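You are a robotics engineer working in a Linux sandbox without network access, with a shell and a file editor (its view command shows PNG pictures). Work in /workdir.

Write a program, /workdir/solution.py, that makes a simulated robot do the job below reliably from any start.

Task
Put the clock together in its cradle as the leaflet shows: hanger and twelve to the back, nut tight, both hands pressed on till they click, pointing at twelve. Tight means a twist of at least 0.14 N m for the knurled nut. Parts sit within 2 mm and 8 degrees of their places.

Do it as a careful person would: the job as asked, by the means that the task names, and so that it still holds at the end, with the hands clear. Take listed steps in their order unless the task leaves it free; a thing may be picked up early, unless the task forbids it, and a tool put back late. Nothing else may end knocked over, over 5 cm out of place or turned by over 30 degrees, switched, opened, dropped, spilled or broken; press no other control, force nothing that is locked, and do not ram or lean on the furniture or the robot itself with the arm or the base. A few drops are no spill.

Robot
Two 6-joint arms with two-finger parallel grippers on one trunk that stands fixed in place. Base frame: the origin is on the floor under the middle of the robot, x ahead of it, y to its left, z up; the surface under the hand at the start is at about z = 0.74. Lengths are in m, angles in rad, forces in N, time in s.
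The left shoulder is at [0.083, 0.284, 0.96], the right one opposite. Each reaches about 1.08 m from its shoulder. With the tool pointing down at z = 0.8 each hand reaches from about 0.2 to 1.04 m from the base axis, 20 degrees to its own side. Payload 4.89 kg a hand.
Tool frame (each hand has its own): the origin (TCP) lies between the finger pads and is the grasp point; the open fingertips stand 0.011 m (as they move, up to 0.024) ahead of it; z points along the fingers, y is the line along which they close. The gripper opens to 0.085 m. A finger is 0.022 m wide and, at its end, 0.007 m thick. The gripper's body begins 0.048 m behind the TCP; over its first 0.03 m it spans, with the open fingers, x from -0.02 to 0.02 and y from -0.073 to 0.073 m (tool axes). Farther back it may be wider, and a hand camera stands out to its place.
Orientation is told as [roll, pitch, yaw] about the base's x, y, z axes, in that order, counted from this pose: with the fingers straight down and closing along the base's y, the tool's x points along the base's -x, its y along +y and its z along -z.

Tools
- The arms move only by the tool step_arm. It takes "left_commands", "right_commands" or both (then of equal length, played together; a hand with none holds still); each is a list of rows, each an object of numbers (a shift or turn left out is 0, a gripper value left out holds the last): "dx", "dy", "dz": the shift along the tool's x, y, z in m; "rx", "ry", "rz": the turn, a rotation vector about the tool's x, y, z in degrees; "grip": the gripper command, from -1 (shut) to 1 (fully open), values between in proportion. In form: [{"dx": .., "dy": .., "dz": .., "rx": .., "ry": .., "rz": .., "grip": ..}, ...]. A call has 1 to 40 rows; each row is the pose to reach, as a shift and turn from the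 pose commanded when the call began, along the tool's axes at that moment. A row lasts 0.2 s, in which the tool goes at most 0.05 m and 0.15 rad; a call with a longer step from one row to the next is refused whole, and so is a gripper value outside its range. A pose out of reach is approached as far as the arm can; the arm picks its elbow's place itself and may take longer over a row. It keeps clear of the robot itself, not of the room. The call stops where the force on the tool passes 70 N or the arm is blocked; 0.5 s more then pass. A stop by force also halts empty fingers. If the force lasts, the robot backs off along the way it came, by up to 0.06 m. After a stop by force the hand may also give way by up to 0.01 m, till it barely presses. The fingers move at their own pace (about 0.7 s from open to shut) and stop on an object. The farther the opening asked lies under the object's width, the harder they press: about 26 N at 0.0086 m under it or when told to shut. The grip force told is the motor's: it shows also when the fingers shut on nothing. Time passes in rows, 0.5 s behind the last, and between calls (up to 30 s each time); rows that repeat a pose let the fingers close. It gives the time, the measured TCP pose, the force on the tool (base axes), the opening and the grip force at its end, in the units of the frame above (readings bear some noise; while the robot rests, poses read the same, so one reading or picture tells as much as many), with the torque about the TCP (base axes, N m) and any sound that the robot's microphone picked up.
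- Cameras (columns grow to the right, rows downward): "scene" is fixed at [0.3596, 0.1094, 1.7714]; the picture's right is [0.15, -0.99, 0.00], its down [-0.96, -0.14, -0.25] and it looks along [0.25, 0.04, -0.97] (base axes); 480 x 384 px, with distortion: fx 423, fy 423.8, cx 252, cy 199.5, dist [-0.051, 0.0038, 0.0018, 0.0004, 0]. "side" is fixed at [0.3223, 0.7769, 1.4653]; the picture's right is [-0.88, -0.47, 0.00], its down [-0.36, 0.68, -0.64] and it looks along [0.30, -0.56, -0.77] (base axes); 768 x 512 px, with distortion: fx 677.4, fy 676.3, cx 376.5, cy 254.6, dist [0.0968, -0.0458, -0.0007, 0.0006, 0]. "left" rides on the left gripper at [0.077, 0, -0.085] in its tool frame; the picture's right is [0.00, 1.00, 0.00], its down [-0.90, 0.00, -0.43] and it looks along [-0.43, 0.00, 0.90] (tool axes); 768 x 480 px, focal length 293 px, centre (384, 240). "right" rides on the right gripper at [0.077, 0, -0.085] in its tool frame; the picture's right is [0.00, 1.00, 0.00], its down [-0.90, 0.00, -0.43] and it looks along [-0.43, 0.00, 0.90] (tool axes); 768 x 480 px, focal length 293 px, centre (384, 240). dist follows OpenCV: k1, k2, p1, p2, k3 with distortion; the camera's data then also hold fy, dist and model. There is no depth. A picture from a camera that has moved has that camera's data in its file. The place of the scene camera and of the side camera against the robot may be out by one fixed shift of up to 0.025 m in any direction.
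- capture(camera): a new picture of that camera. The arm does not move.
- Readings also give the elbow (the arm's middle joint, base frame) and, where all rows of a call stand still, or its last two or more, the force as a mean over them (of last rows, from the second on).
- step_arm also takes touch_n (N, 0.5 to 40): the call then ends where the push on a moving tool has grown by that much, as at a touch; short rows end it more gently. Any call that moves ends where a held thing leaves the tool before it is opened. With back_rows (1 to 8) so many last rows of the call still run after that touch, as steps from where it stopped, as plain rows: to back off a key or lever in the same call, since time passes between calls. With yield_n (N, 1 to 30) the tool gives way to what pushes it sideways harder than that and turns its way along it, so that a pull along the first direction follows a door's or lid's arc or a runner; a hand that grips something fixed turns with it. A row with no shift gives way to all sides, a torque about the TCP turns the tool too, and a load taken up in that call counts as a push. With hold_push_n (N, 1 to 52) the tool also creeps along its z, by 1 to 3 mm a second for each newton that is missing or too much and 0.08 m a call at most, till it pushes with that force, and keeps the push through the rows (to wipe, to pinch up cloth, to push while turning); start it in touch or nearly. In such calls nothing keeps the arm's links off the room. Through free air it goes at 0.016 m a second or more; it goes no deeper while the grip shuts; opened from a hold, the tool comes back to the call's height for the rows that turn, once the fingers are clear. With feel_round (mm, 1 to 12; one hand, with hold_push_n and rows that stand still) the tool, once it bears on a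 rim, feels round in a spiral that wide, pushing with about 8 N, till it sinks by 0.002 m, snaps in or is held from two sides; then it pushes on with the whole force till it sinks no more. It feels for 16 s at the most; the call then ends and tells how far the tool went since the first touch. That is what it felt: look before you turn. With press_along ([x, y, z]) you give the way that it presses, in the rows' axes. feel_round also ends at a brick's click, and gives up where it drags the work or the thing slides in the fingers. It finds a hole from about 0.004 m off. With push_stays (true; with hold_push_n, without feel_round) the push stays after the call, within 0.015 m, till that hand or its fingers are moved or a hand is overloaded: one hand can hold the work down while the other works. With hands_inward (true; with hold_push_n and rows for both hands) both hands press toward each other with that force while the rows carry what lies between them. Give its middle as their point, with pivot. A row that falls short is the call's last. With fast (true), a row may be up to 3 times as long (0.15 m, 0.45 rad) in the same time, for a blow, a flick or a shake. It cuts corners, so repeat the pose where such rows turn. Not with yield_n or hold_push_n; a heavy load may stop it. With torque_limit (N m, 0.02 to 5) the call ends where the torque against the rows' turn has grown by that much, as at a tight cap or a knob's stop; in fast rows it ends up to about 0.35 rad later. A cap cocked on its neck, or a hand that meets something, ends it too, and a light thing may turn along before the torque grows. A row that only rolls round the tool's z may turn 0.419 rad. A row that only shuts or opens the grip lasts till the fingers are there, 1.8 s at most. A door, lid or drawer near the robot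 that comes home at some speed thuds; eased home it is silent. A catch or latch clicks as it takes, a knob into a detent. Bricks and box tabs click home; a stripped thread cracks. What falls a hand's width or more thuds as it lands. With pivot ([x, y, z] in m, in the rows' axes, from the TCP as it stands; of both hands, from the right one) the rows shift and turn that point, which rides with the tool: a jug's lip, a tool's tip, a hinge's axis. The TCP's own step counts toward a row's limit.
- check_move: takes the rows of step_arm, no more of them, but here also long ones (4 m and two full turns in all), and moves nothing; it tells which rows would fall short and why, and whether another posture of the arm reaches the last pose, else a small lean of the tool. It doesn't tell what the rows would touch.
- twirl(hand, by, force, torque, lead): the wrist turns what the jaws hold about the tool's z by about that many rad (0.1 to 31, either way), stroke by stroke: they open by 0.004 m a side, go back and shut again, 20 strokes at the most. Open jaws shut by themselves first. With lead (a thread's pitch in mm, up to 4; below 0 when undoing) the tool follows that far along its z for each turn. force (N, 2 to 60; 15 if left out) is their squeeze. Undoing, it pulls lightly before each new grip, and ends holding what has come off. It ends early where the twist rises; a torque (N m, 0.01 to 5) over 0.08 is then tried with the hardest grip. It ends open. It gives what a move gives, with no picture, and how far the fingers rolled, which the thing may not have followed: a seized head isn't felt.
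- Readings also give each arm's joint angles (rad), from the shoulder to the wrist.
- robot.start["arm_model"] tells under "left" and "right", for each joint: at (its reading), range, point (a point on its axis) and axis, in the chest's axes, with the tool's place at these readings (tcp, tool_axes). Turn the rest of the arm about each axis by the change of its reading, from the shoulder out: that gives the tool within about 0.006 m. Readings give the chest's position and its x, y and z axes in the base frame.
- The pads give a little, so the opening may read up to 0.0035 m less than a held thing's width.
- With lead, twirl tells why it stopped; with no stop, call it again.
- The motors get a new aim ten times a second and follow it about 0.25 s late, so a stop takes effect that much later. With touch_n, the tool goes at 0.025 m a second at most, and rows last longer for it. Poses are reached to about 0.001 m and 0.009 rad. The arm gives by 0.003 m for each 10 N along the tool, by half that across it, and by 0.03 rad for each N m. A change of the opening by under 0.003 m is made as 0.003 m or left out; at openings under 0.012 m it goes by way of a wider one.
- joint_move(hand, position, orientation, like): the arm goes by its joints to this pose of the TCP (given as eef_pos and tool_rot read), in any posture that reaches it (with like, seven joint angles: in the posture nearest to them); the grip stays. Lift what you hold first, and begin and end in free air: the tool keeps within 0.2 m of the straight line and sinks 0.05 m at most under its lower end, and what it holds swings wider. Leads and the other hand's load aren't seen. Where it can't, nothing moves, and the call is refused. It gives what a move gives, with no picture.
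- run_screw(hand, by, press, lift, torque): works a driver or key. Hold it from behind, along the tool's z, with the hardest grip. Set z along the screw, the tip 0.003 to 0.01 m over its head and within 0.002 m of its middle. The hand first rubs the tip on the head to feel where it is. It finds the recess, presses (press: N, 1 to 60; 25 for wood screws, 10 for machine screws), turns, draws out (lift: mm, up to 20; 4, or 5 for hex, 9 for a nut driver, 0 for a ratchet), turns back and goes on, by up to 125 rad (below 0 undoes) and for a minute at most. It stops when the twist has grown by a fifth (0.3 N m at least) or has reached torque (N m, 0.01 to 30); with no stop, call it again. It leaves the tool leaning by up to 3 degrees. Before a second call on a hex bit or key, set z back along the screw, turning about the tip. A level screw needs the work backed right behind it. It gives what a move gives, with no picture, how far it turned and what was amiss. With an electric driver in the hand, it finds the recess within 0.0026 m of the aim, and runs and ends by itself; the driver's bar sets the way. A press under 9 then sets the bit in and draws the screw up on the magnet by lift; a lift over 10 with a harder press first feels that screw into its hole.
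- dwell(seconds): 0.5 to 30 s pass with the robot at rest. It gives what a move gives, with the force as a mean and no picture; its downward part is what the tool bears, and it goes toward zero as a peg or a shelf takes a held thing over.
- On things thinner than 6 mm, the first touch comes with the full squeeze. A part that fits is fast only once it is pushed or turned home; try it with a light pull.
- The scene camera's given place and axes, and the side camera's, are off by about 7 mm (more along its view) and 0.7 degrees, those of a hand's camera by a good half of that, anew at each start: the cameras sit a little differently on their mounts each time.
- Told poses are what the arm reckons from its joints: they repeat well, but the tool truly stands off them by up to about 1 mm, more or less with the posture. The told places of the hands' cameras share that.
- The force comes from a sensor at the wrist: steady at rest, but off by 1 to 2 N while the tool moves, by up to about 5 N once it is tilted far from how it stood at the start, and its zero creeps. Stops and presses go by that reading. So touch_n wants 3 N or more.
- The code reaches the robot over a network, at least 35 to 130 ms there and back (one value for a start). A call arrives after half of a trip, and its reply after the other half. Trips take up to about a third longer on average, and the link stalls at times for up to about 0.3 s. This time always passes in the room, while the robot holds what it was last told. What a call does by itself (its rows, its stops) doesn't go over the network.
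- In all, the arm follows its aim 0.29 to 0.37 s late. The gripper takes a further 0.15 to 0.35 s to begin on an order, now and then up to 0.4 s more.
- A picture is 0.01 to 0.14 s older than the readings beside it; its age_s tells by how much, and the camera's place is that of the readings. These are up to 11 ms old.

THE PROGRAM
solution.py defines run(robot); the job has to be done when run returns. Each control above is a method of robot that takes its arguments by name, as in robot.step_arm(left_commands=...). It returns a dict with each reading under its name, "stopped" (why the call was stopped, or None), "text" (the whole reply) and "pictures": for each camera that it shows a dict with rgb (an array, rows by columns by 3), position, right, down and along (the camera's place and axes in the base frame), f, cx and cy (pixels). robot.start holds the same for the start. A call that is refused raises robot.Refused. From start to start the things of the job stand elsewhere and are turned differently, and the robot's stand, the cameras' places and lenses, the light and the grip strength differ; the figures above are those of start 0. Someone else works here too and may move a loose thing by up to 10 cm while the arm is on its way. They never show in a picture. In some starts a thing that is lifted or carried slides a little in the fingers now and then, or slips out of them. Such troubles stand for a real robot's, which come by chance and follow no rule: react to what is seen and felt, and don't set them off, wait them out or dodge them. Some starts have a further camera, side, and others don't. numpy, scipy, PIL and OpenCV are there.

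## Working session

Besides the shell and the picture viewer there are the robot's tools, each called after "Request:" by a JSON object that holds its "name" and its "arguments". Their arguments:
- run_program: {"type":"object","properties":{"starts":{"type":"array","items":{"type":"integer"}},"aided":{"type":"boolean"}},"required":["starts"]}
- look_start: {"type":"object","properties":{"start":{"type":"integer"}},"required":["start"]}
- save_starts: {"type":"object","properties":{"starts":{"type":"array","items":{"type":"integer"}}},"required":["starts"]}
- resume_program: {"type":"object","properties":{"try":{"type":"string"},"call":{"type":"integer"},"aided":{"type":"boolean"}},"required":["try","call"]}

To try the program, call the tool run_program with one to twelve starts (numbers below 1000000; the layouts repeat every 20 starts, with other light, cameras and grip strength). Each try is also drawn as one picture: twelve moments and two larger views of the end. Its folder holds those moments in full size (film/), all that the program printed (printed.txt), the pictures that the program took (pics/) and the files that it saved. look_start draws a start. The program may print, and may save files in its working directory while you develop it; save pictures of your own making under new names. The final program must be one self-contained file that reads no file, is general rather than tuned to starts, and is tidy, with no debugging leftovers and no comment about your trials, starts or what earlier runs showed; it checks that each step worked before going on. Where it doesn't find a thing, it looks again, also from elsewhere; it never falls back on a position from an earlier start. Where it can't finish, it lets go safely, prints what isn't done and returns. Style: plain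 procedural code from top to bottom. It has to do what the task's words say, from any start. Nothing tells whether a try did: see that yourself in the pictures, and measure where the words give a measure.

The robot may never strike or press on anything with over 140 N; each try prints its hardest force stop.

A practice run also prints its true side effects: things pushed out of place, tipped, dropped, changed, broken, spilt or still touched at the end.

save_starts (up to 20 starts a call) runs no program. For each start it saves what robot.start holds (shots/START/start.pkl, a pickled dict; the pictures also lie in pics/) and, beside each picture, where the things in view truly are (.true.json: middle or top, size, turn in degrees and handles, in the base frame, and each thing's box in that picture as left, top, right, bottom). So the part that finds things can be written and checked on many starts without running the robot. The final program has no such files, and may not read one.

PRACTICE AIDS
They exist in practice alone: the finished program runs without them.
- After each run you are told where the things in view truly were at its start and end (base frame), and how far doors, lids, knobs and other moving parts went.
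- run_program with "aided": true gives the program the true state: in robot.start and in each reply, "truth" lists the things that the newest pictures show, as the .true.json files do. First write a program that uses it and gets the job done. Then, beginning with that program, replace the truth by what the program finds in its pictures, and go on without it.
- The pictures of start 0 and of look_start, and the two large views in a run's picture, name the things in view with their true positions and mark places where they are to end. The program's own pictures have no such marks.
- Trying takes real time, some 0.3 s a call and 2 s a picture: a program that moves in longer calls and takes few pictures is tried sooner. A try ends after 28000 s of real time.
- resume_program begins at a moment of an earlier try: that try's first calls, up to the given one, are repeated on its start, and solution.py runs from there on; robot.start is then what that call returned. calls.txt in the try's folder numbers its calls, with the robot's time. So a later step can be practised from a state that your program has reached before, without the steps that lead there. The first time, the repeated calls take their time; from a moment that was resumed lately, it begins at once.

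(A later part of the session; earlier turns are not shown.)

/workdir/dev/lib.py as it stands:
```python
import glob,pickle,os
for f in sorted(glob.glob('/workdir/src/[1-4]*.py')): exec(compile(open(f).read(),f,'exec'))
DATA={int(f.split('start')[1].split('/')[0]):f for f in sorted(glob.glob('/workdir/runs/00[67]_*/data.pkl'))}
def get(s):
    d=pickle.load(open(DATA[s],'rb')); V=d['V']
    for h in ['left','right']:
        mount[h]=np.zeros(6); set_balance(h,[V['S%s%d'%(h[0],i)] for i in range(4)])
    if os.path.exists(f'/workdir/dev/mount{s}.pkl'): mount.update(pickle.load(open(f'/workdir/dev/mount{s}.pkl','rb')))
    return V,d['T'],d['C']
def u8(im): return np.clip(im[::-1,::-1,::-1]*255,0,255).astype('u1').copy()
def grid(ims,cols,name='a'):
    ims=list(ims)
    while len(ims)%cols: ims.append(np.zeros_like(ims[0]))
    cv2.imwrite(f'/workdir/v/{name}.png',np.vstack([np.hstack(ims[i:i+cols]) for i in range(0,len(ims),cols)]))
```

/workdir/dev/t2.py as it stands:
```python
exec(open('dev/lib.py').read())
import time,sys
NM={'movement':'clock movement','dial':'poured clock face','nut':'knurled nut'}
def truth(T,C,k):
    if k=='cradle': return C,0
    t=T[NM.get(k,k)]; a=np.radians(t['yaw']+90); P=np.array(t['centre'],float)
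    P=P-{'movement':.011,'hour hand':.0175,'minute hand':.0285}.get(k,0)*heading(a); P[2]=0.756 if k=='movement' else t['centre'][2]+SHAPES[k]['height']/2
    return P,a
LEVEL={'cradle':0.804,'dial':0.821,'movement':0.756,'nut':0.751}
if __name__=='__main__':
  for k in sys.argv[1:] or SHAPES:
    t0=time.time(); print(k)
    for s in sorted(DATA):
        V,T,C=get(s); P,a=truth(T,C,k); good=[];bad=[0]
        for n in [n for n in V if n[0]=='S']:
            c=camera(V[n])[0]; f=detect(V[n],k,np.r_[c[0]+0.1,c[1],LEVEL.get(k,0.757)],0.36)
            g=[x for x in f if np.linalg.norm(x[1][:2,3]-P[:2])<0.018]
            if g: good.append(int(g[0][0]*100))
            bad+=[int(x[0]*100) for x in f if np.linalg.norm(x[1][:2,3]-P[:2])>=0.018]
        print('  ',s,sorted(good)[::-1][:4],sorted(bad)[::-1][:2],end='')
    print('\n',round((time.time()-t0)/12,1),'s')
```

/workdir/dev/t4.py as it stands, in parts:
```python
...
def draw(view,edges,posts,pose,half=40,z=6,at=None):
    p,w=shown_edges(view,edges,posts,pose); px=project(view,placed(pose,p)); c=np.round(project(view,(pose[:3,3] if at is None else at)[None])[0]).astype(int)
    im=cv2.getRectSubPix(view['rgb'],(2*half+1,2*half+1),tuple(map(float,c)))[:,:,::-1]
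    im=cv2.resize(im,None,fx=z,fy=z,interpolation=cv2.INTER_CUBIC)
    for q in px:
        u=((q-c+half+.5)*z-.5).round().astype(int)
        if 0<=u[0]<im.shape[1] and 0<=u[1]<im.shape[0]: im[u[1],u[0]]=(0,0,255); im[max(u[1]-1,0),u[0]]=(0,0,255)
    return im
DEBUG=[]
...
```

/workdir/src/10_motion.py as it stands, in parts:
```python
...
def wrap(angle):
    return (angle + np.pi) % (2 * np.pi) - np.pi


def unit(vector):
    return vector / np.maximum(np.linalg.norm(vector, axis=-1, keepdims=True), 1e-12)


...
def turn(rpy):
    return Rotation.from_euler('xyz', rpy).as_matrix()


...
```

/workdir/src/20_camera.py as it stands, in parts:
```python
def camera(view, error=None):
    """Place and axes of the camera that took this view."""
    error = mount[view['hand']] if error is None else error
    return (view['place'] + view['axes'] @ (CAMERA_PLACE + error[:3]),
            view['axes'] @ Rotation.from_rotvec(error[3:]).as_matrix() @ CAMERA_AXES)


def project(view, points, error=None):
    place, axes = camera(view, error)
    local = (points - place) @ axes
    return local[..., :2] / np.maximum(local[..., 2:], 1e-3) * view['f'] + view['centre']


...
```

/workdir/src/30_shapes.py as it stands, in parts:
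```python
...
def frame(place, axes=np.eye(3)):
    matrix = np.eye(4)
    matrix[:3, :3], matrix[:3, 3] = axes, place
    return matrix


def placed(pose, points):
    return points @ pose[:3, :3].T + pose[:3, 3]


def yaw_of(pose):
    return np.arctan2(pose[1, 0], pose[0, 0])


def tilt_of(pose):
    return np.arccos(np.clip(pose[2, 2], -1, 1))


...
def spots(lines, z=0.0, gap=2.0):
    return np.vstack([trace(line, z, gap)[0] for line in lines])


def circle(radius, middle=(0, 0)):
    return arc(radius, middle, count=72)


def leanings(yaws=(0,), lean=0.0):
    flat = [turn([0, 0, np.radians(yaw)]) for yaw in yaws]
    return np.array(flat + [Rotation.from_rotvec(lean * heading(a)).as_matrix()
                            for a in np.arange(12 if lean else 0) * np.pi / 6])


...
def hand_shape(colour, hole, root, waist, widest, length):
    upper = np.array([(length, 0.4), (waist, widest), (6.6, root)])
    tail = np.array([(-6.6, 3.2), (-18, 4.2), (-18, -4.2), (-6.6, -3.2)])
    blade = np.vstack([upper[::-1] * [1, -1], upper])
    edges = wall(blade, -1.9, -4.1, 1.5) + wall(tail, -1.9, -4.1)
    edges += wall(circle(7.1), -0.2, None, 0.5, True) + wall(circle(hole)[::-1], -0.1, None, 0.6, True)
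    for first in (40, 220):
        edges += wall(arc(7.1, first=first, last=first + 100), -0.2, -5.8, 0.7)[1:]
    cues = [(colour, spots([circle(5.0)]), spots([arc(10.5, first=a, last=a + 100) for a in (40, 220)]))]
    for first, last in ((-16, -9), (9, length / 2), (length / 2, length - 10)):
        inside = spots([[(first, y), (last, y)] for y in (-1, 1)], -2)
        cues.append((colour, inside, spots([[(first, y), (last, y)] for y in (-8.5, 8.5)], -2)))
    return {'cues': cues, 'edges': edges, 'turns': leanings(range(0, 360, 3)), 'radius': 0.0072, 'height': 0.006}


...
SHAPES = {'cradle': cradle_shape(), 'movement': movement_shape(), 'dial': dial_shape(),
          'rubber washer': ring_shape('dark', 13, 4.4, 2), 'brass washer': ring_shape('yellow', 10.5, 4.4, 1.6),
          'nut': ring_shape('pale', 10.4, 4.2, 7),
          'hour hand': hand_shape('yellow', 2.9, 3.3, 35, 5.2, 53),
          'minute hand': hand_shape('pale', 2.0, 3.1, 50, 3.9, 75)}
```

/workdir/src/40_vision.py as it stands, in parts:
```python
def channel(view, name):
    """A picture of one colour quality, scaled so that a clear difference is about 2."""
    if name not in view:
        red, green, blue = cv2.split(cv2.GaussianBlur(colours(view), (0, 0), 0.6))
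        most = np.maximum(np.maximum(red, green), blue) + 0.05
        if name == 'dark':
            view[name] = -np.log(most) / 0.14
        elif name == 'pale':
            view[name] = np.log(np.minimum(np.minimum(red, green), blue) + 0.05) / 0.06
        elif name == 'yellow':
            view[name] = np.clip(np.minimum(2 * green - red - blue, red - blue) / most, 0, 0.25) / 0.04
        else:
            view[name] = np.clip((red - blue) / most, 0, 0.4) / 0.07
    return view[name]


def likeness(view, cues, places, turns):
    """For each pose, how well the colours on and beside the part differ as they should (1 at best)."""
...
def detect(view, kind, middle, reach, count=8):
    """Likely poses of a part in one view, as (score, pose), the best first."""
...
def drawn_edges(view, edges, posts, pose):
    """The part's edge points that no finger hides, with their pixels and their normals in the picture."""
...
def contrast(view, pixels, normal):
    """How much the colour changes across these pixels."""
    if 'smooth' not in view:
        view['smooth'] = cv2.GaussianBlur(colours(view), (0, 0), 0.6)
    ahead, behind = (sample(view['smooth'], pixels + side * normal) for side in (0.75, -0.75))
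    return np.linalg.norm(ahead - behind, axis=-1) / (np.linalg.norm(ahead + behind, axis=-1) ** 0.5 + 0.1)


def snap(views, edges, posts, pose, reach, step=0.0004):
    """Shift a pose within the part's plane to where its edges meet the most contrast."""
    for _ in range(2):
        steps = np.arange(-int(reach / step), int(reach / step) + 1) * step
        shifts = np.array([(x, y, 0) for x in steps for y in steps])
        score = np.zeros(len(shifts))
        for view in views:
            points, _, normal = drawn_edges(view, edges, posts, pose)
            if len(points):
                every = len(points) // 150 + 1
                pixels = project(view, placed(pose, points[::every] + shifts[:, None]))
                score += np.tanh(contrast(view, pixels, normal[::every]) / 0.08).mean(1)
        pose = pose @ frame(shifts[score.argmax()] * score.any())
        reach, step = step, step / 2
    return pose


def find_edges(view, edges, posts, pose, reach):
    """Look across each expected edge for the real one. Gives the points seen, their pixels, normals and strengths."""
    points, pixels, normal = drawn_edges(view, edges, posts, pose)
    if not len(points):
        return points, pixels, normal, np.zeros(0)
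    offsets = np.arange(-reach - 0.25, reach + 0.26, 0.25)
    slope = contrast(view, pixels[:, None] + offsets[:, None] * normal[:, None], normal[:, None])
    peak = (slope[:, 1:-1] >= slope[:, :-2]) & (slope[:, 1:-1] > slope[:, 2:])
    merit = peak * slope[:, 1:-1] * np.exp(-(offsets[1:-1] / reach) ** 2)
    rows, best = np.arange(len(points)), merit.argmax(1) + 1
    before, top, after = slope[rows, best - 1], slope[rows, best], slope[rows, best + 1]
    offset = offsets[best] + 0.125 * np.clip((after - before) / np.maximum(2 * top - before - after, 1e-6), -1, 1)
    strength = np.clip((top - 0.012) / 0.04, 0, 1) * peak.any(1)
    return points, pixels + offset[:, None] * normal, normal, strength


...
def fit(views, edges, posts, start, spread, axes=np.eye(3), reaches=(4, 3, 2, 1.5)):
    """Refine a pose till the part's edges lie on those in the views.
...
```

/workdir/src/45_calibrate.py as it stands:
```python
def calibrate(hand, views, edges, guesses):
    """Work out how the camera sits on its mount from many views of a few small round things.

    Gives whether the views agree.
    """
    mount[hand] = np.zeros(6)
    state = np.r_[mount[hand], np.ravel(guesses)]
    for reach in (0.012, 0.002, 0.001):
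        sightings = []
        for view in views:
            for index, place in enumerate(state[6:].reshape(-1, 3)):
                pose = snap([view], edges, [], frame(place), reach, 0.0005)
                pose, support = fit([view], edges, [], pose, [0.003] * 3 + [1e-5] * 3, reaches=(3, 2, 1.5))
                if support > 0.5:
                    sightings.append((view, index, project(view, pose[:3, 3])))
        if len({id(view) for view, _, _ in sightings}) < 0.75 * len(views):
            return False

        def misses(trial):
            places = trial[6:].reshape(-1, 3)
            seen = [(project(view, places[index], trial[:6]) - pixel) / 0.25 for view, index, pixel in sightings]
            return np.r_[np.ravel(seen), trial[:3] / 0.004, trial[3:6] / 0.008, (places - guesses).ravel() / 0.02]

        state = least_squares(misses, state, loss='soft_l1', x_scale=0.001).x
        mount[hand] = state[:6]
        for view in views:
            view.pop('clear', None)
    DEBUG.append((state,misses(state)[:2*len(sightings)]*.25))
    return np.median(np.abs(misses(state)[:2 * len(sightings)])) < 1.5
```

View /workdir/v/a.png

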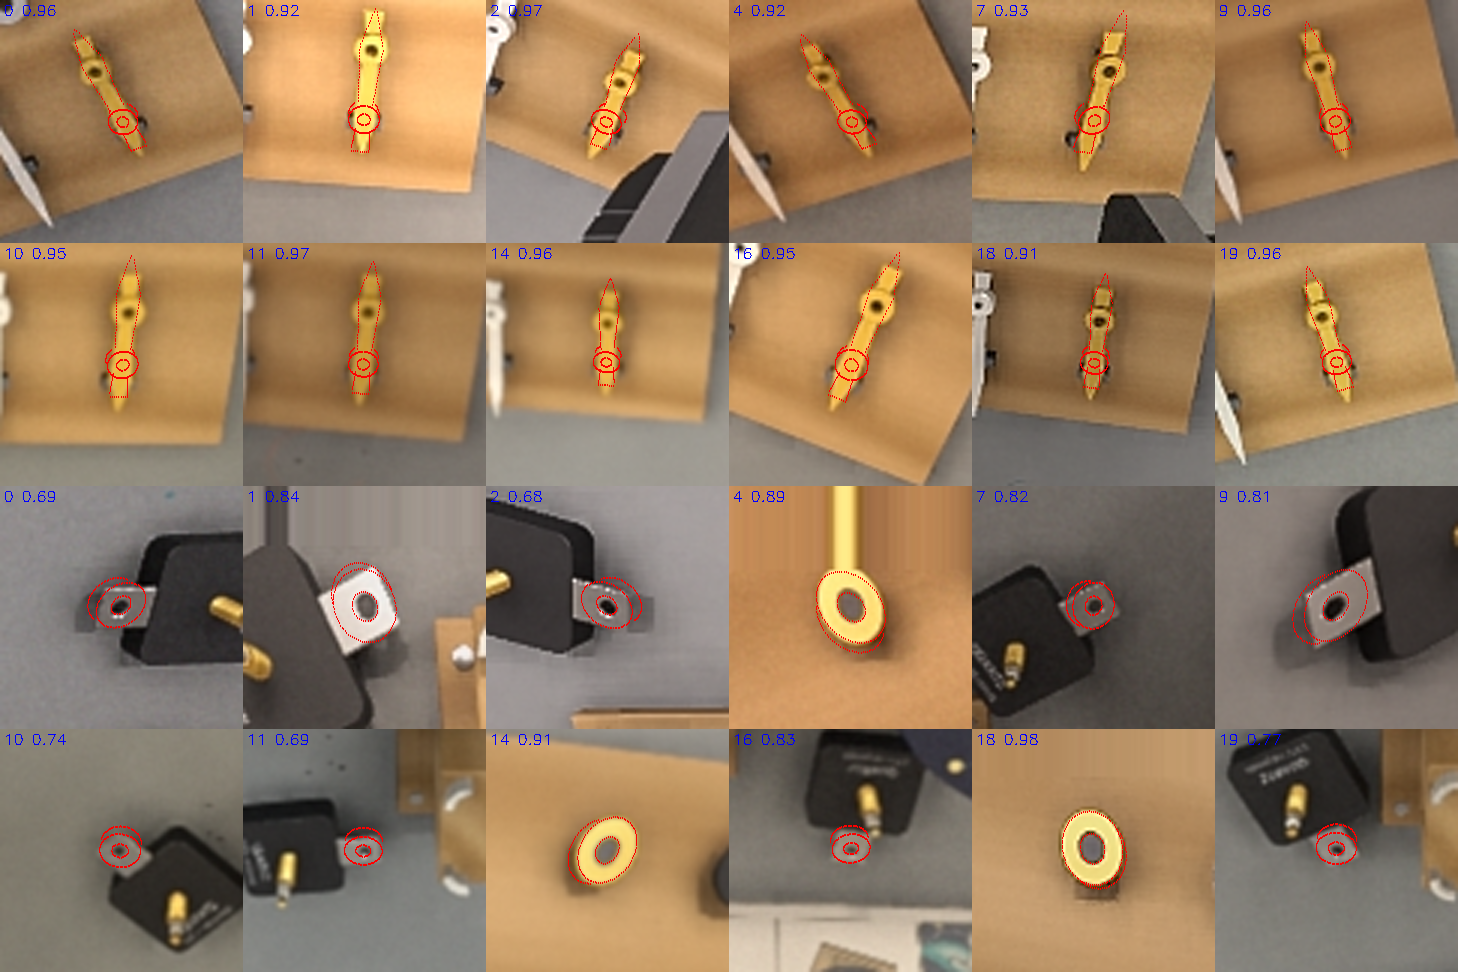

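```bash
cd /workdir; python3 - <<'E'
s=open('src/30_shapes.py').read()
s=s.replace('''    for first, last in ((-16, -9),''','''    cues.append(('dark', spots([circle(hole / 4)], -0.5, 0.8), spots([circle(5.0)])))
    for first, last in ((-16, -9),''')
open('src/30_shapes.py','w').write(s)
s=open('src/40_vision.py').read()
s=s.replace('''np.log(np.minimum(np.minimum(red, green), blue) + 0.05) / 0.06''','''np.log((np.minimum(np.minimum(red, green), blue) + 0.05) ** 2 / most) / 0.06''')
a=s.index('def snap'); b=s.index('def find_edges')
s=s[:a]+'''def snap(views, edges, posts, pose, reach, depth=0.0, step=0.0005):
    """Shift a pose, by reach within the part's plane and by depth out of it, to where its edges meet most contrast."""
    across, up = (np.arange(-int(far / step), int(far / step) + 1) * step for far in (reach, depth))
    shifts = np.array([(x, y, z) for x in across for y in across for z in up])
    score = -np.linalg.norm(shifts, axis=1)
    for view in views:
        points, _, normal = drawn_edges(view, edges, posts, pose)
        if len(points):
            every = len(points) // 150 + 1
            pixels = project(view, placed(pose, points[::every] + shifts[:, None]))
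            score += np.tanh(contrast(view, pixels, normal[::every]) / 0.08).mean(1)
    return pose @ frame(shifts[score.argmax()])


'''+s[b:]
open('src/40_vision.py','w').write(s)
s=open('src/45_calibrate.py').read()
s=s.replace("frame(place), reach, 0.0005)","frame(place), reach)")
open('src/45_calibrate.py','w').write(s)
E
cat > src/48_measure.py <<'E'


def sightings(views, kind, levels):
    """Poses of a part on which two or more of these distant views agree, the likeliest first."""
    seen = []
    for number, view in enumerate(views):
        ahead = view['place'] - 0.03 * view['axes'][:, 0]
        for level in levels:
            seen += [(score, number, pose) for score, pose in detect(view, kind, np.r_[ahead[:2], level], 0.33, 5)]
    ranked = []
    for own, _, pose in seen:
        scores = np.zeros(len(views))
        for score, number, other in seen:
            if np.linalg.norm(other[:3, 3] - pose[:3, 3]) < 0.012:
                scores[number] = max(scores[number], score)
        third, second = np.sort(scores)[-3:-1]
        if second > 0.5 and own == scores.max():
            ranked.append((own + second + 0.3 * third, pose))
    DEBUG.append(sorted([r[0] for r in ranked])[::-1])
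    return [pose for _, pose in sorted(ranked, key=lambda item: -item[0])]


def agreement(views, cues, places, turns):
    return np.mean([likeness(view, cues, places, turns) for view in views], 0)


def refine(views, kind, pose):
    """Fit a part to close views, lying flat unless it clearly leans. Gives its pose and the share of edges met."""
    shape = SHAPES[kind]
    edges, posts = shape['edges'], shape.get('posts', [])
    spin = 1e-5 if shape.get('round') else 0.1
    flat = frame(pose[:3, 3], turn([0, 0, yaw_of(pose)]))
    flat = fit(views, edges, posts, snap(views, edges, posts, flat, 0.002, 0.002), [0.003] * 3 + [1e-5, 1e-5, spin])
    free = fit(views, edges, posts, snap(views, edges, posts, pose, 0.002, 0.002), [0.003] * 3 + [0.2, 0.2, spin])
    return free if tilt_of(free[0]) > 0.06 and free[1] > flat[1] + 0.04 else flat


def orient(views, kind, pose):
    """Turn a pose so that its x axis points to the dial's twelve or the movement's hanger."""
    shape = SHAPES[kind]
    if 'marks' in shape:
        turns = pose[:3, :3] @ leanings(np.arange(0, 360, 0.5))
        scores = agreement(views, shape['marks'], np.tile(pose[:3, 3], (len(turns), 1)), turns)
        return frame(pose[:3, 3], turns[scores.argmax()])
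    if 'hanger' in shape:
        poses = [pose @ frame(np.zeros(3), quarter) for quarter in leanings(range(0, 360, 90))]
        return max(poses, key=lambda at: fit(views, shape['hanger'], [], at, [1e-4] * 6, reaches=(1.5,))[1])
    return pose


def measure(views, kind, middle, reach):
    """The pose of a part within reach of middle, from close views from different sides, or None."""
    cues = SHAPES[kind]['cues']
    best, merit = None, 0.3
    for view in views:
        for score, pose in detect(view, kind, middle, reach, 6)[:2]:
            ray = unit(pose[:3, 3] - camera(view)[0])
            places = pose[:3, 3] + np.arange(-0.024, 0.0241, 0.001)[:, None] * ray
            scores = agreement(views, cues, places, np.tile(pose[:3, :3], (len(places), 1, 1)))
            if scores.max() < 0.3:
                continue
            pose = frame(places[scores.argmax()], pose[:3, :3])
            pose, support = refine(views, kind, orient(views, kind, pose) if kind == 'dial' else pose)
            worth = support * agreement(views, cues, pose[None, :3, 3], pose[None, :3, :3])[0]
            DEBUG.append((worth,support,pose))
            if worth > merit:
                best, merit = pose, worth
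    return None if best is None else orient(views, kind, best)
E
cat > dev/t7.py <<'E'
exec(open('dev/t4.py').read().split("if __name__=='__main__':\n  np")[0])
import sys
np.set_printoptions(precision=1,suppress=True,linewidth=200)
TAG={'movement':'mov','cradle':'cradle','nut':'nut','brass washer':'brass','hour hand':'hour','minute hand':'minute'}
for k in sys.argv[1:]:
  ims=[]; print(k)
  for s in sorted(DATA):
    V,T,C=get(s); P,a=truth(T,C,k); DEBUG.clear(); t0=time.time()
    vs=[V[TAG[k]+str(i)] for i in range(3)] if k in TAG else [V[('Kl%d' if k=='dial' else 'Kr%d')%i] for i in (1,8,0)]
    p=measure(vs[:2],k,np.r_[P[:2]+[.004,-.003],LEVEL.get(k,.757)],0.12)
    if p is None: print(s,'none',[(round(d[0],2),round(d[1],2)) for d in DEBUG]); continue
    q,sup=refine(vs,k,p)
    print(s,(p[:3,3]-P)*1000,'z %.1f yaw %.1f tilt %.1f'%(p[2,3]*1000,np.degrees(wrap(yaw_of(p)-a)),np.degrees(tilt_of(p))),'3v',(q[:3,3]-p[:3,3])*1000,'%.2f'%sup,[(round(float(d[0]),2),int(np.linalg.norm(d[2][:3,3]-P)*1000)) for d in DEBUG],'%.1fs'%(time.time()-t0))
    sh=SHAPES[k]; half={'movement':80,'cradle':120,'dial':240,'hour hand':60,'minute hand':60}.get(k,30)
    ims.append(draw(vs[2],sh['edges']+sh.get('hanger',[]),sh.get('posts',[]),q,half,max(1,180//half)))
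  grid(ims,4,k.split()[0])
E
python3 dev/t7.py movement cradle nut "brass washer" "rubber washer" "hour hand" "minute hand" dial
```

```text
movement
0 [-0.3 -0.1 -0.8] z 755.2 yaw -0.0 tilt 0.0 3v [-0.  0.  0.] 0.54 [(0.64, 0), (0.64, 0)] 0.3s
1 [ 0.7  0.6 -0.3] z 755.7 yaw 0.2 tilt 0.0 3v [-0.  0.  0.] 0.82 [(0.62, 1), (0.62, 0)] 0.4s
2 [-0.1  0.1 -1.4] z 754.6 yaw -0.0 tilt 0.0 3v [-0. -0. -0.] 0.79 [(0.62, 1), (0.62, 1), (0.02, 155)] 0.4s
4 [ 1.   0.7 -1.3] z 754.7 yaw 0.4 tilt 0.0 3v [-0.2  0.  -0. ] 0.71 [(0.53, 1), (0.53, 1)] 0.4s
7 [0.4 0.8 0.2] z 756.2 yaw 0.4 tilt 0.0 3v [ 0.  -0.2 -0. ] 0.81 [(0.64, 0), (0.64, 0)] 0.3s
9 [ 0.4  0.4 -0.2] z 755.8 yaw -0.2 tilt 0.0 3v [-0.  -0.3  0.1] 0.77 [(0.61, 0), (0.61, 0)] 0.3s
10 [-0.3  0.4 -1. ] z 755.0 yaw 0.2 tilt 0.0 3v [0.1 0.  0. ] 0.72 [(0.58, 1), (0.58, 1)] 0.3s
11 [ 0.7  0.2 -0.9] z 755.1 yaw 0.1 tilt 0.0 3v [ 0.  -0.  -0.2] 0.70 [(0.57, 1), (0.57, 1)] 0.3s
14 [-1.   0.1 -1.3] z 754.7 yaw 0.4 tilt 0.0 3v [ 0.1  0.1 -0.3] 0.67 [(0.51, 1), (0.51, 1)] 0.4s
16 [ 0.3 -0.1 -0.7] z 755.3 yaw 0.0 tilt 0.0 3v [ 0.1 -0.1 -0. ] 0.79 [(0.63, 0), (0.63, 0)] 0.4s
18 [-0.2 -0.2  0.1] z 756.1 yaw -0.4 tilt 0.0 3v [ 0.   0.2 -0.2] 0.80 [(0.7, 0), (0.7, 0)] 0.3s
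19 [ 0.1  0.3 -0.2] z 755.8 yaw 0.0 tilt 0.0 3v [-0.   0.  -0.1] 0.84 [(0.66, 0), (0.66, 0)] 0.3s
cradle
0 [ 1.  -5.3 -0.8] z 803.2 yaw 0.0 tilt 0.0 3v [-0.1  0.1 -0.1] 0.72 [(0.72, 5), (0.72, 5)] 0.4s
1 [ 2.2  1.2 -0.4] z 803.6 yaw -0.1 tilt 0.0 3v [-0.1 -0.   0.1] 0.65 [(0.72, 2), (0.72, 2)] 0.4s
2 [-1.  -3.2 -1.5] z 802.5 yaw -0.1 tilt 0.0 3v [-0.2 -0.   0. ] 0.68 [(0.69, 3), (0.69, 3)] 0.4s
4 [ 2.2  1.1 -1.2] z 802.8 yaw 0.1 tilt 0.0 3v [-0.2 -0.1  0. ] 0.57 [(0.62, 2), (0.62, 2)] 0.4s
7 [ 0.1  5.  -0.4] z 803.6 yaw -0.1 tilt 0.0 3v [-0.1 -0.1 -0. ] 0.70 [(0.73, 5), (0.73, 5)] 0.4s
9 [-6.   2.  -0.2] z 803.8 yaw -0.0 tilt 0.0 3v [-0.2 -0.   0.1] 0.60 [(0.68, 6), (0.65, 6)] 0.4s
10 [-2.3 -0.1 -0.2] z 803.8 yaw 0.1 tilt 0.0 3v [-0.1  0.  -0. ] 0.65 [(0.7, 2), (0.71, 2)] 0.4s
11 [-6.1 -1.4 -0.1] z 803.9 yaw -0.1 tilt 0.0 3v [-0.  -0.  -0.1] 0.65 [(0.65, 6), (0.65, 6)] 0.4s
14 [ 1.2 -2.8 -0.9] z 803.1 yaw 0.1 tilt 0.0 3v [-0.1 -0.  -0.1] 0.64 [(0.66, 3), (0.66, 3)] 0.4s
16 [-2.4 -0.1 -1. ] z 803.0 yaw -0.0 tilt 0.0 3v [-0.1 -0.   0. ] 0.70 [(0.71, 2), (0.71, 2)] 0.5s
18 [-0.2  1.9 -0.6] z 803.4 yaw -0.1 tilt 0.0 3v [-0.1  0.   0.1] 0.77 [(0.77, 1), (0.77, 1)] 0.4s
19 [-0.   2.9 -0.5] z 803.5 yaw 0.1 tilt 0.0 3v [-0.2  0.1 -0. ] 0.66 [(0.69, 2), (0.69, 2)] 0.4s
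nut
0 [ 0.2  0.  -0.9] z 754.6 yaw 53.9 tilt 0.0 3v [-0. -0. -0.] 0.82 [(0.83, 0), (0.83, 0)] 0.4s
1 [ 0.8 -0.4 -0.7] z 746.8 yaw 77.0 tilt 0.0 3v [-0.   0.  -0.4] 0.80 [(0.79, 1)] 0.3s
2 [ 0.5  0.  -1.4] z 746.1 yaw 47.0 tilt 0.0 3v [-0.   0.1  0. ] 0.81 [(0.81, 1), (0.81, 1)] 0.4s
4 [-0.  -0.2 -2. ] z 745.5 yaw 53.0 tilt 0.0 3v [-0.   0.   0.1] 0.78 [(0.81, 2), (0.81, 2)] 0.3s
7 [ 0.7  0.2 -0.8] z 746.7 yaw -52.0 tilt 0.0 3v [-0.  -0.1 -0.1] 0.80 [(0.81, 1), (0.81, 1)] 0.3s
9 [ 0.4 -1.6 -0.7] z 750.8 yaw 164.5 tilt 25.9 3v [-0.  -0.1 -0.2] 0.79 [(0.75, 1), (-0.35, 122), (0.75, 1)] 0.4s
10 [-0.3  0.8 -0.5] z 747.0 yaw -81.0 tilt 0.0 3v [ 0.  -0.1 -0.2] 0.71 [(0.73, 1), (0.73, 1)] 0.3s
11 [-0.5 -0.1 -0.4] z 747.1 yaw 123.0 tilt 0.0 3v [-0.  -0.1 -0.1] 0.73 [(0.75, 0), (0.75, 0)] 0.4s
14 [-1.   0.5 -0.9] z 746.6 yaw -82.0 tilt 0.0 3v [-0.  0. -0.] 0.49 [(0.72, 1), (0.72, 1)] 0.4s
16 [-0.  -0.5 -0.7] z 746.8 yaw 121.0 tilt 0.0 3v [ 0.  -0.1  0.2] 0.80 [(0.82, 0), (0.81, 0)] 0.4s
18 [ 0.2  0.2 -0.6] z 746.9 yaw -171.0 tilt 0.0 3v [0.1 0.2 0.2] 0.79 [(0.84, 0), (0.84, 0)] 0.4s
19 [-0.2  0.8 -1. ] z 746.5 yaw 46.0 tilt 0.0 3v [-0.   0.   0.1] 0.85 [(0.85, 1), (0.85, 1)] 0.4s
brass washer
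0 [ 0.8 -0.6 -0.6] z 756.2 yaw -23.0 tilt 8.6 3v [-0.1 -0.  -0. ] 0.76 [(0.8, 1), (0.8, 1)] 0.4s
1 [ 0.3 -0.2 -0.9] z 755.9 yaw 1.2 tilt 0.0 3v [-0.   0.1 -0.2] 0.78 [(0.79, 0), (0.79, 0)] 0.4s
2 [ 0.1  0.  -1.3] z 755.5 yaw 30.0 tilt 0.0 3v [0.  0.1 0.2] 0.82 [(0.83, 1), (0.83, 1)] 0.4s
4 [ 0.9  0.5 -1.5] z 755.3 yaw -21.0 tilt 0.0 3v [-0.1 -0.  -0.3] 0.85 [(0.86, 1), (0.86, 1)] 0.4s
7 [ 0.8 -0.1 -0.4] z 756.4 yaw 2.0 tilt 8.4 3v [-0.1 -0.  -0.3] 0.75 [(0.79, 0), (0.79, 0)] 0.4s
9 [-0.   0.  -0.5] z 756.3 yaw -18.0 tilt 0.0 3v [-0.  -0.1 -0.1] 0.84 [(0.83, 0), (0.83, 0)] 0.4s
10 [-0.4 -0.  -0.4] z 756.4 yaw -0.0 tilt 0.0 3v [ 0.  -0.1 -0.1] 0.83 [(0.84, 0), (0.85, 0)] 0.4s
11 [ 0.1 -0.5 -0.7] z 756.1 yaw 6.0 tilt 0.0 3v [ 0.  -0.1  0.4] 0.86 [(0.88, 0), (0.88, 0)] 0.4s
14 [-0.7  0.5 -0.5] z 756.3 yaw 6.0 tilt 7.9 3v [-0.1 -0.  -0.2] 0.85 [(0.89, 1), (0.89, 1)] 0.4s
16 [ 0.4 -0.2 -0.4] z 756.4 yaw 24.0 tilt 0.0 3v [ 0.1 -0.   0.1] 0.82 [(0.84, 0), (0.84, 0)] 0.4s
18 [-0.4  0.1 -0.1] z 756.7 yaw 9.0 tilt 0.0 3v [0.1 0.1 0.1] 0.77 [(0.78, 0), (0.78, 0)] 0.4s
19 [ 0.6  0.6 -0.8] z 756.0 yaw -17.0 tilt 0.0 3v [-0.   0.1  0.1] 0.79 [(0.78, 1), (0.78, 1)] 0.4s
rubber washer
0 [ 0.4  0.1 -0.7] z 756.3 yaw -23.0 tilt 0.0 3v [ 0.  -0.   0.1] 0.96 [(0.87, 0), (0.04, 89), (0.87, 0), (0.03, 113)] 0.4s
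1 [ 0.6 -0.2 -0.5] z 756.5 yaw 5.0 tilt 0.0 3v [ 0.  0. -0.] 0.96 [(0.85, 0), (0.12, 129), (0.85, 0), (0.11, 164)] 0.4s
2 [-0.4 -0.2 -1. ] z 756.0 yaw 30.0 tilt 0.0 3v [ 0.  0. -0.] 0.94 [(0.86, 1), (0.86, 1), (0.1, 84)] 0.4s
4 [-0.4 -0.3 -1.5] z 755.5 yaw -21.0 tilt 0.0 3v [0.2 0.  0.5] 0.92 [(0.9, 1), (0.11, 142), (0.9, 1), (0.07, 116)] 0.4s
7 [ 0.6  0.  -0.4] z 756.6 yaw 5.8 tilt 0.0 3v [ 0.  -0.   0.1] 0.97 [(0.91, 0), (0.91, 0), (0.02, 148)] 0.4s
9 [-0.2  0.2 -1. ] z 756.0 yaw -18.0 tilt 0.0 3v [0.1 0.  0.4] 0.94 [(0.93, 1), (0.03, 87), (0.93, 1), (0.03, 112)] 0.4s
10 [-0.5 -0.4 -0.6] z 756.4 yaw 0.0 tilt 0.0 3v [-0.  -0.  -0.1] 0.92 [(0.9, 0), (0.09, 107), (0.9, 0), (0.02, 148)] 0.4s
11 [ 0.1 -0.1 -0.6] z 756.4 yaw 6.0 tilt 0.0 3v [ 0.   0.1 -0. ] 0.89 [(0.85, 0), (0.09, 107), (0.86, 0), (0.1, 147)] 0.4s
14 [-0.9 -0.  -1. ] z 756.0 yaw 6.0 tilt 0.0 3v [-0.   0.  -0.2] 0.91 [(0.88, 1), (0.09, 108), (0.88, 1), (0.08, 153)] 0.4s
16 [ 0.8  0.1 -0. ] z 757.0 yaw 24.0 tilt 0.0 3v [-0.1  0.  -0.2] 0.94 [(0.88, 0), (0.15, 109), (0.88, 0), (0.03, 149)] 0.4s
18 [ 0.5 -0.4 -0.3] z 756.7 yaw 9.0 tilt 0.0 3v [ 0. -0. -0.] 0.96 [(0.88, 0), (0.88, 0), (0.03, 150)] 0.4s
19 [-0.2  0.1 -0.6] z 756.4 yaw -17.0 tilt 0.0 3v [ 0.1 -0.   0.2] 0.96 [(0.86, 0), (0.1, 183), (0.87, 0), (0.08, 116)] 0.4s
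hour hand
0 [-0.9 -0.3 -1.1] z 759.9 yaw -0.3 tilt 0.0 3v [0.  0.  0.2] 0.81 [(0.77, 1), (0.77, 1), (0.01, 6)] 0.7s
1 [-0.3 -0.2 -0.9] z 760.1 yaw 0.2 tilt 0.0 3v [-0.   0.1  0. ] 0.78 [(0.78, 0), (0.02, 6), (0.77, 0)] 0.7s
2 [-0.8  0.2 -1.7] z 759.3 yaw -0.3 tilt 0.0 3v [0.  0.1 0.1] 0.78 [(0.77, 1), (0.77, 1)] 0.6s
4 [-0.4 -0.  -1.9] z 759.1 yaw -0.0 tilt 0.0 3v [-0.1  0.  -0.1] 0.76 [(0.76, 1), (0.02, 5), (0.76, 1), (0.02, 5)] 0.7s
7 [-0.9 -0.1 -0.3] z 760.7 yaw -0.3 tilt 0.0 3v [-0.1 -0.1 -0.2] 0.80 [(0.79, 0), (0.04, 3), (0.79, 0), (0.03, 5)] 0.8s
9 [-1.  -0.1 -1. ] z 760.0 yaw 0.2 tilt 0.0 3v [ 0.  -0.1  0.3] 0.77 [(0.75, 1), (0.76, 1), (0.02, 5)] 0.7s
10 [-1.   0.8 -0.8] z 760.2 yaw 0.2 tilt 0.0 3v [ 0.  -0.2  0.1] 0.74 [(0.73, 1), (0.02, 6), (0.73, 1)] 0.6s
11 [-0.8 -0.3 -1.1] z 759.9 yaw -0.3 tilt 0.0 3v [ 0.2 -0.2  0.3] 0.71 [(0.71, 1), (0.01, 6), (0.71, 1), (0.01, 5)] 0.7s
14 [-1.6  0.9 -1.7] z 759.3 yaw 0.1 tilt 0.0 3v [-0.   0.   0.1] 0.74 [(0.72, 2), (0.02, 7), (0.72, 2), (0.02, 7)] 0.7s
16 [-0.3  0.5 -0.7] z 760.3 yaw -0.1 tilt 0.0 3v [ 0.  -0.1  0.2] 0.77 [(0.75, 0), (0.01, 5), (0.75, 0)] 0.7s
18 [-0.4  0.6 -0.7] z 760.3 yaw -0.3 tilt 0.0 3v [0.  0.1 0. ] 0.79 [(0.79, 1), (0.02, 5), (0.8, 1), (0.02, 5)] 0.7s
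19 [-0.9  0.4 -1.1] z 759.9 yaw 0.5 tilt 0.0 3v [ 0.  -0.   0.3] 0.80 [(0.79, 1), (0.04, 5), (0.79, 1), (0.03, 5)] 0.7s
minute hand
0 [-0.4 -0.4 -1.3] z 759.7 yaw -0.3 tilt 0.0 3v [0.1 0.  0.2] 0.82 [(0.79, 1), (0.04, 122), (0.79, 1), (0.03, 128)] 0.8s
1 [ 0.  -0.1 -1.2] z 759.8 yaw 0.2 tilt 0.0 3v [-0.2  0.2 -0. ] 0.77 [(0.76, 1), (0.76, 1)] 0.7s
2 [-0.3  0.6 -2.3] z 758.7 yaw -0.2 tilt 0.0 3v [ 0.2 -0.   0.2] 0.76 [(0.73, 2), (0.73, 2)] 0.7s
4 [-0.9 -0.1 -2.4] z 758.6 yaw 0.0 tilt 0.0 3v [-0.   0.1  0.2] 0.79 [(0.81, 2), (0.03, 123), (0.81, 2), (0.03, 127)] 0.8s
7 [-0.2  0.6 -0.8] z 760.2 yaw -0.3 tilt 0.0 3v [-0.  -0.1  0.1] 0.80 [(0.79, 1), (0.79, 1), (0.04, 124)] 0.8s
9 [-0.7 -0.8 -1.4] z 759.6 yaw 0.1 tilt 0.0 3v [ 0.1 -0.   0.2] 0.78 [(0.79, 1), (0.04, 135), (0.79, 1), (0.03, 121)] 0.8s
10 [-0.8  0.8 -1.2] z 759.8 yaw 0.1 tilt 0.0 3v [ 0.  -0.1  0.1] 0.77 [(0.77, 1), (0.77, 1)] 0.7s
11 [-1.2 -0.3 -1.7] z 759.3 yaw -0.2 tilt 0.0 3v [ 0.2 -0.   0.2] 0.74 [(0.74, 2), (0.74, 2)] 0.7s
14 [-1.7  0.1 -2.3] z 758.7 yaw 0.1 tilt 0.0 3v [ 0.2 -0.   0.3] 0.73 [(0.73, 2), (0.73, 2)] 0.7s
16 [-0.6 -0.3 -1.4] z 759.6 yaw -0.1 tilt 0.0 3v [ 0.3 -0.   0.3] 0.77 [(0.78, 1), (0.04, 130), (0.78, 1), (0.04, 125)] 0.8s
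18 [-1.   0.6 -0.8] z 760.2 yaw -0.4 tilt 0.0 3v [-0.   0.1 -0.1] 0.81 [(0.79, 1), (0.03, 132), (0.79, 1), (0.04, 144)] 0.9s
19 [-0.2  0.6 -1.4] z 759.6 yaw 0.5 tilt 0.0 3v [-0.1 -0.  -0. ] 0.82 [(0.79, 1), (0.03, 120), (0.8, 1)] 0.8s
dial
0 [ 0.2 -0.  -0.2] z 820.8 yaw 0.3 tilt 0.0 3v [ 0.   0.  -0.1] 0.83 [(0.39, 0), (0.05, 7), (0.39, 0)] 0.5s
1 [-0.1 -0.1 -0.5] z 820.5 yaw -0.1 tilt 0.0 3v [ 0.1 -0.  -0.1] 0.80 [(0.31, 0), (0.31, 0)] 0.4s
2 [-0.3 -0.4 -0.5] z 820.5 yaw -0.5 tilt 0.0 3v [-0.  -0.   0.1] 0.86 [(0.5, 0), (0.5, 0)] 0.4s
4 [ 0.3  0.2 -0.2] z 820.8 yaw -0.8 tilt 0.0 3v [-0. -0.  0.] 0.87 [(0.36, 0), (0.07, 12), (0.36, 0)] 0.5s
7 [-0.1  0.2 -0.4] z 820.6 yaw 0.5 tilt 0.0 3v [ 0.   0.  -0.1] 0.83 [(0.33, 0), (0.32, 0)] 0.4s
9 [ 0.3  0.7 -1. ] z 820.0 yaw -0.1 tilt 0.0 3v [0.  0.1 0.3] 0.77 [(0.31, 1), (0.06, 12), (0.31, 1), (0.31, 1)] 0.6s
10 [-0.8  0.1 -1.4] z 819.6 yaw -0.2 tilt 0.0 3v [0.1 0.1 0.1] 0.68 [(0.31, 1), (0.31, 1), (0.31, 1), (0.31, 1)] 0.6s
11 [ 0.1  0.2 -0.9] z 820.1 yaw 0.5 tilt 0.0 3v [-0.   0.  -0.1] 0.77 [(0.34, 0), (0.34, 0)] 0.4s
14 none [(np.float64(0.28), np.float64(0.7)), (np.float64(0.04), np.float64(0.14)), (np.float64(0.28), np.float64(0.7))]
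16 none [(np.float64(0.29), np.float64(0.74)), (np.float64(0.3), np.float64(0.74)), (np.float64(0.3), np.float64(0.74))]
18 [-0.9 -0.3 -1.2] z 819.8 yaw -0.6 tilt 0.0 3v [ 0.1  0.  -0. ] 0.73 [(0.41, 1), (0.41, 1)] 0.4s
19 none [(np.float64(0.28), np.float64(0.75)), (np.float64(0.04), np.float64(0.14)), (np.float64(0.28), np.float64(0.75))]
```

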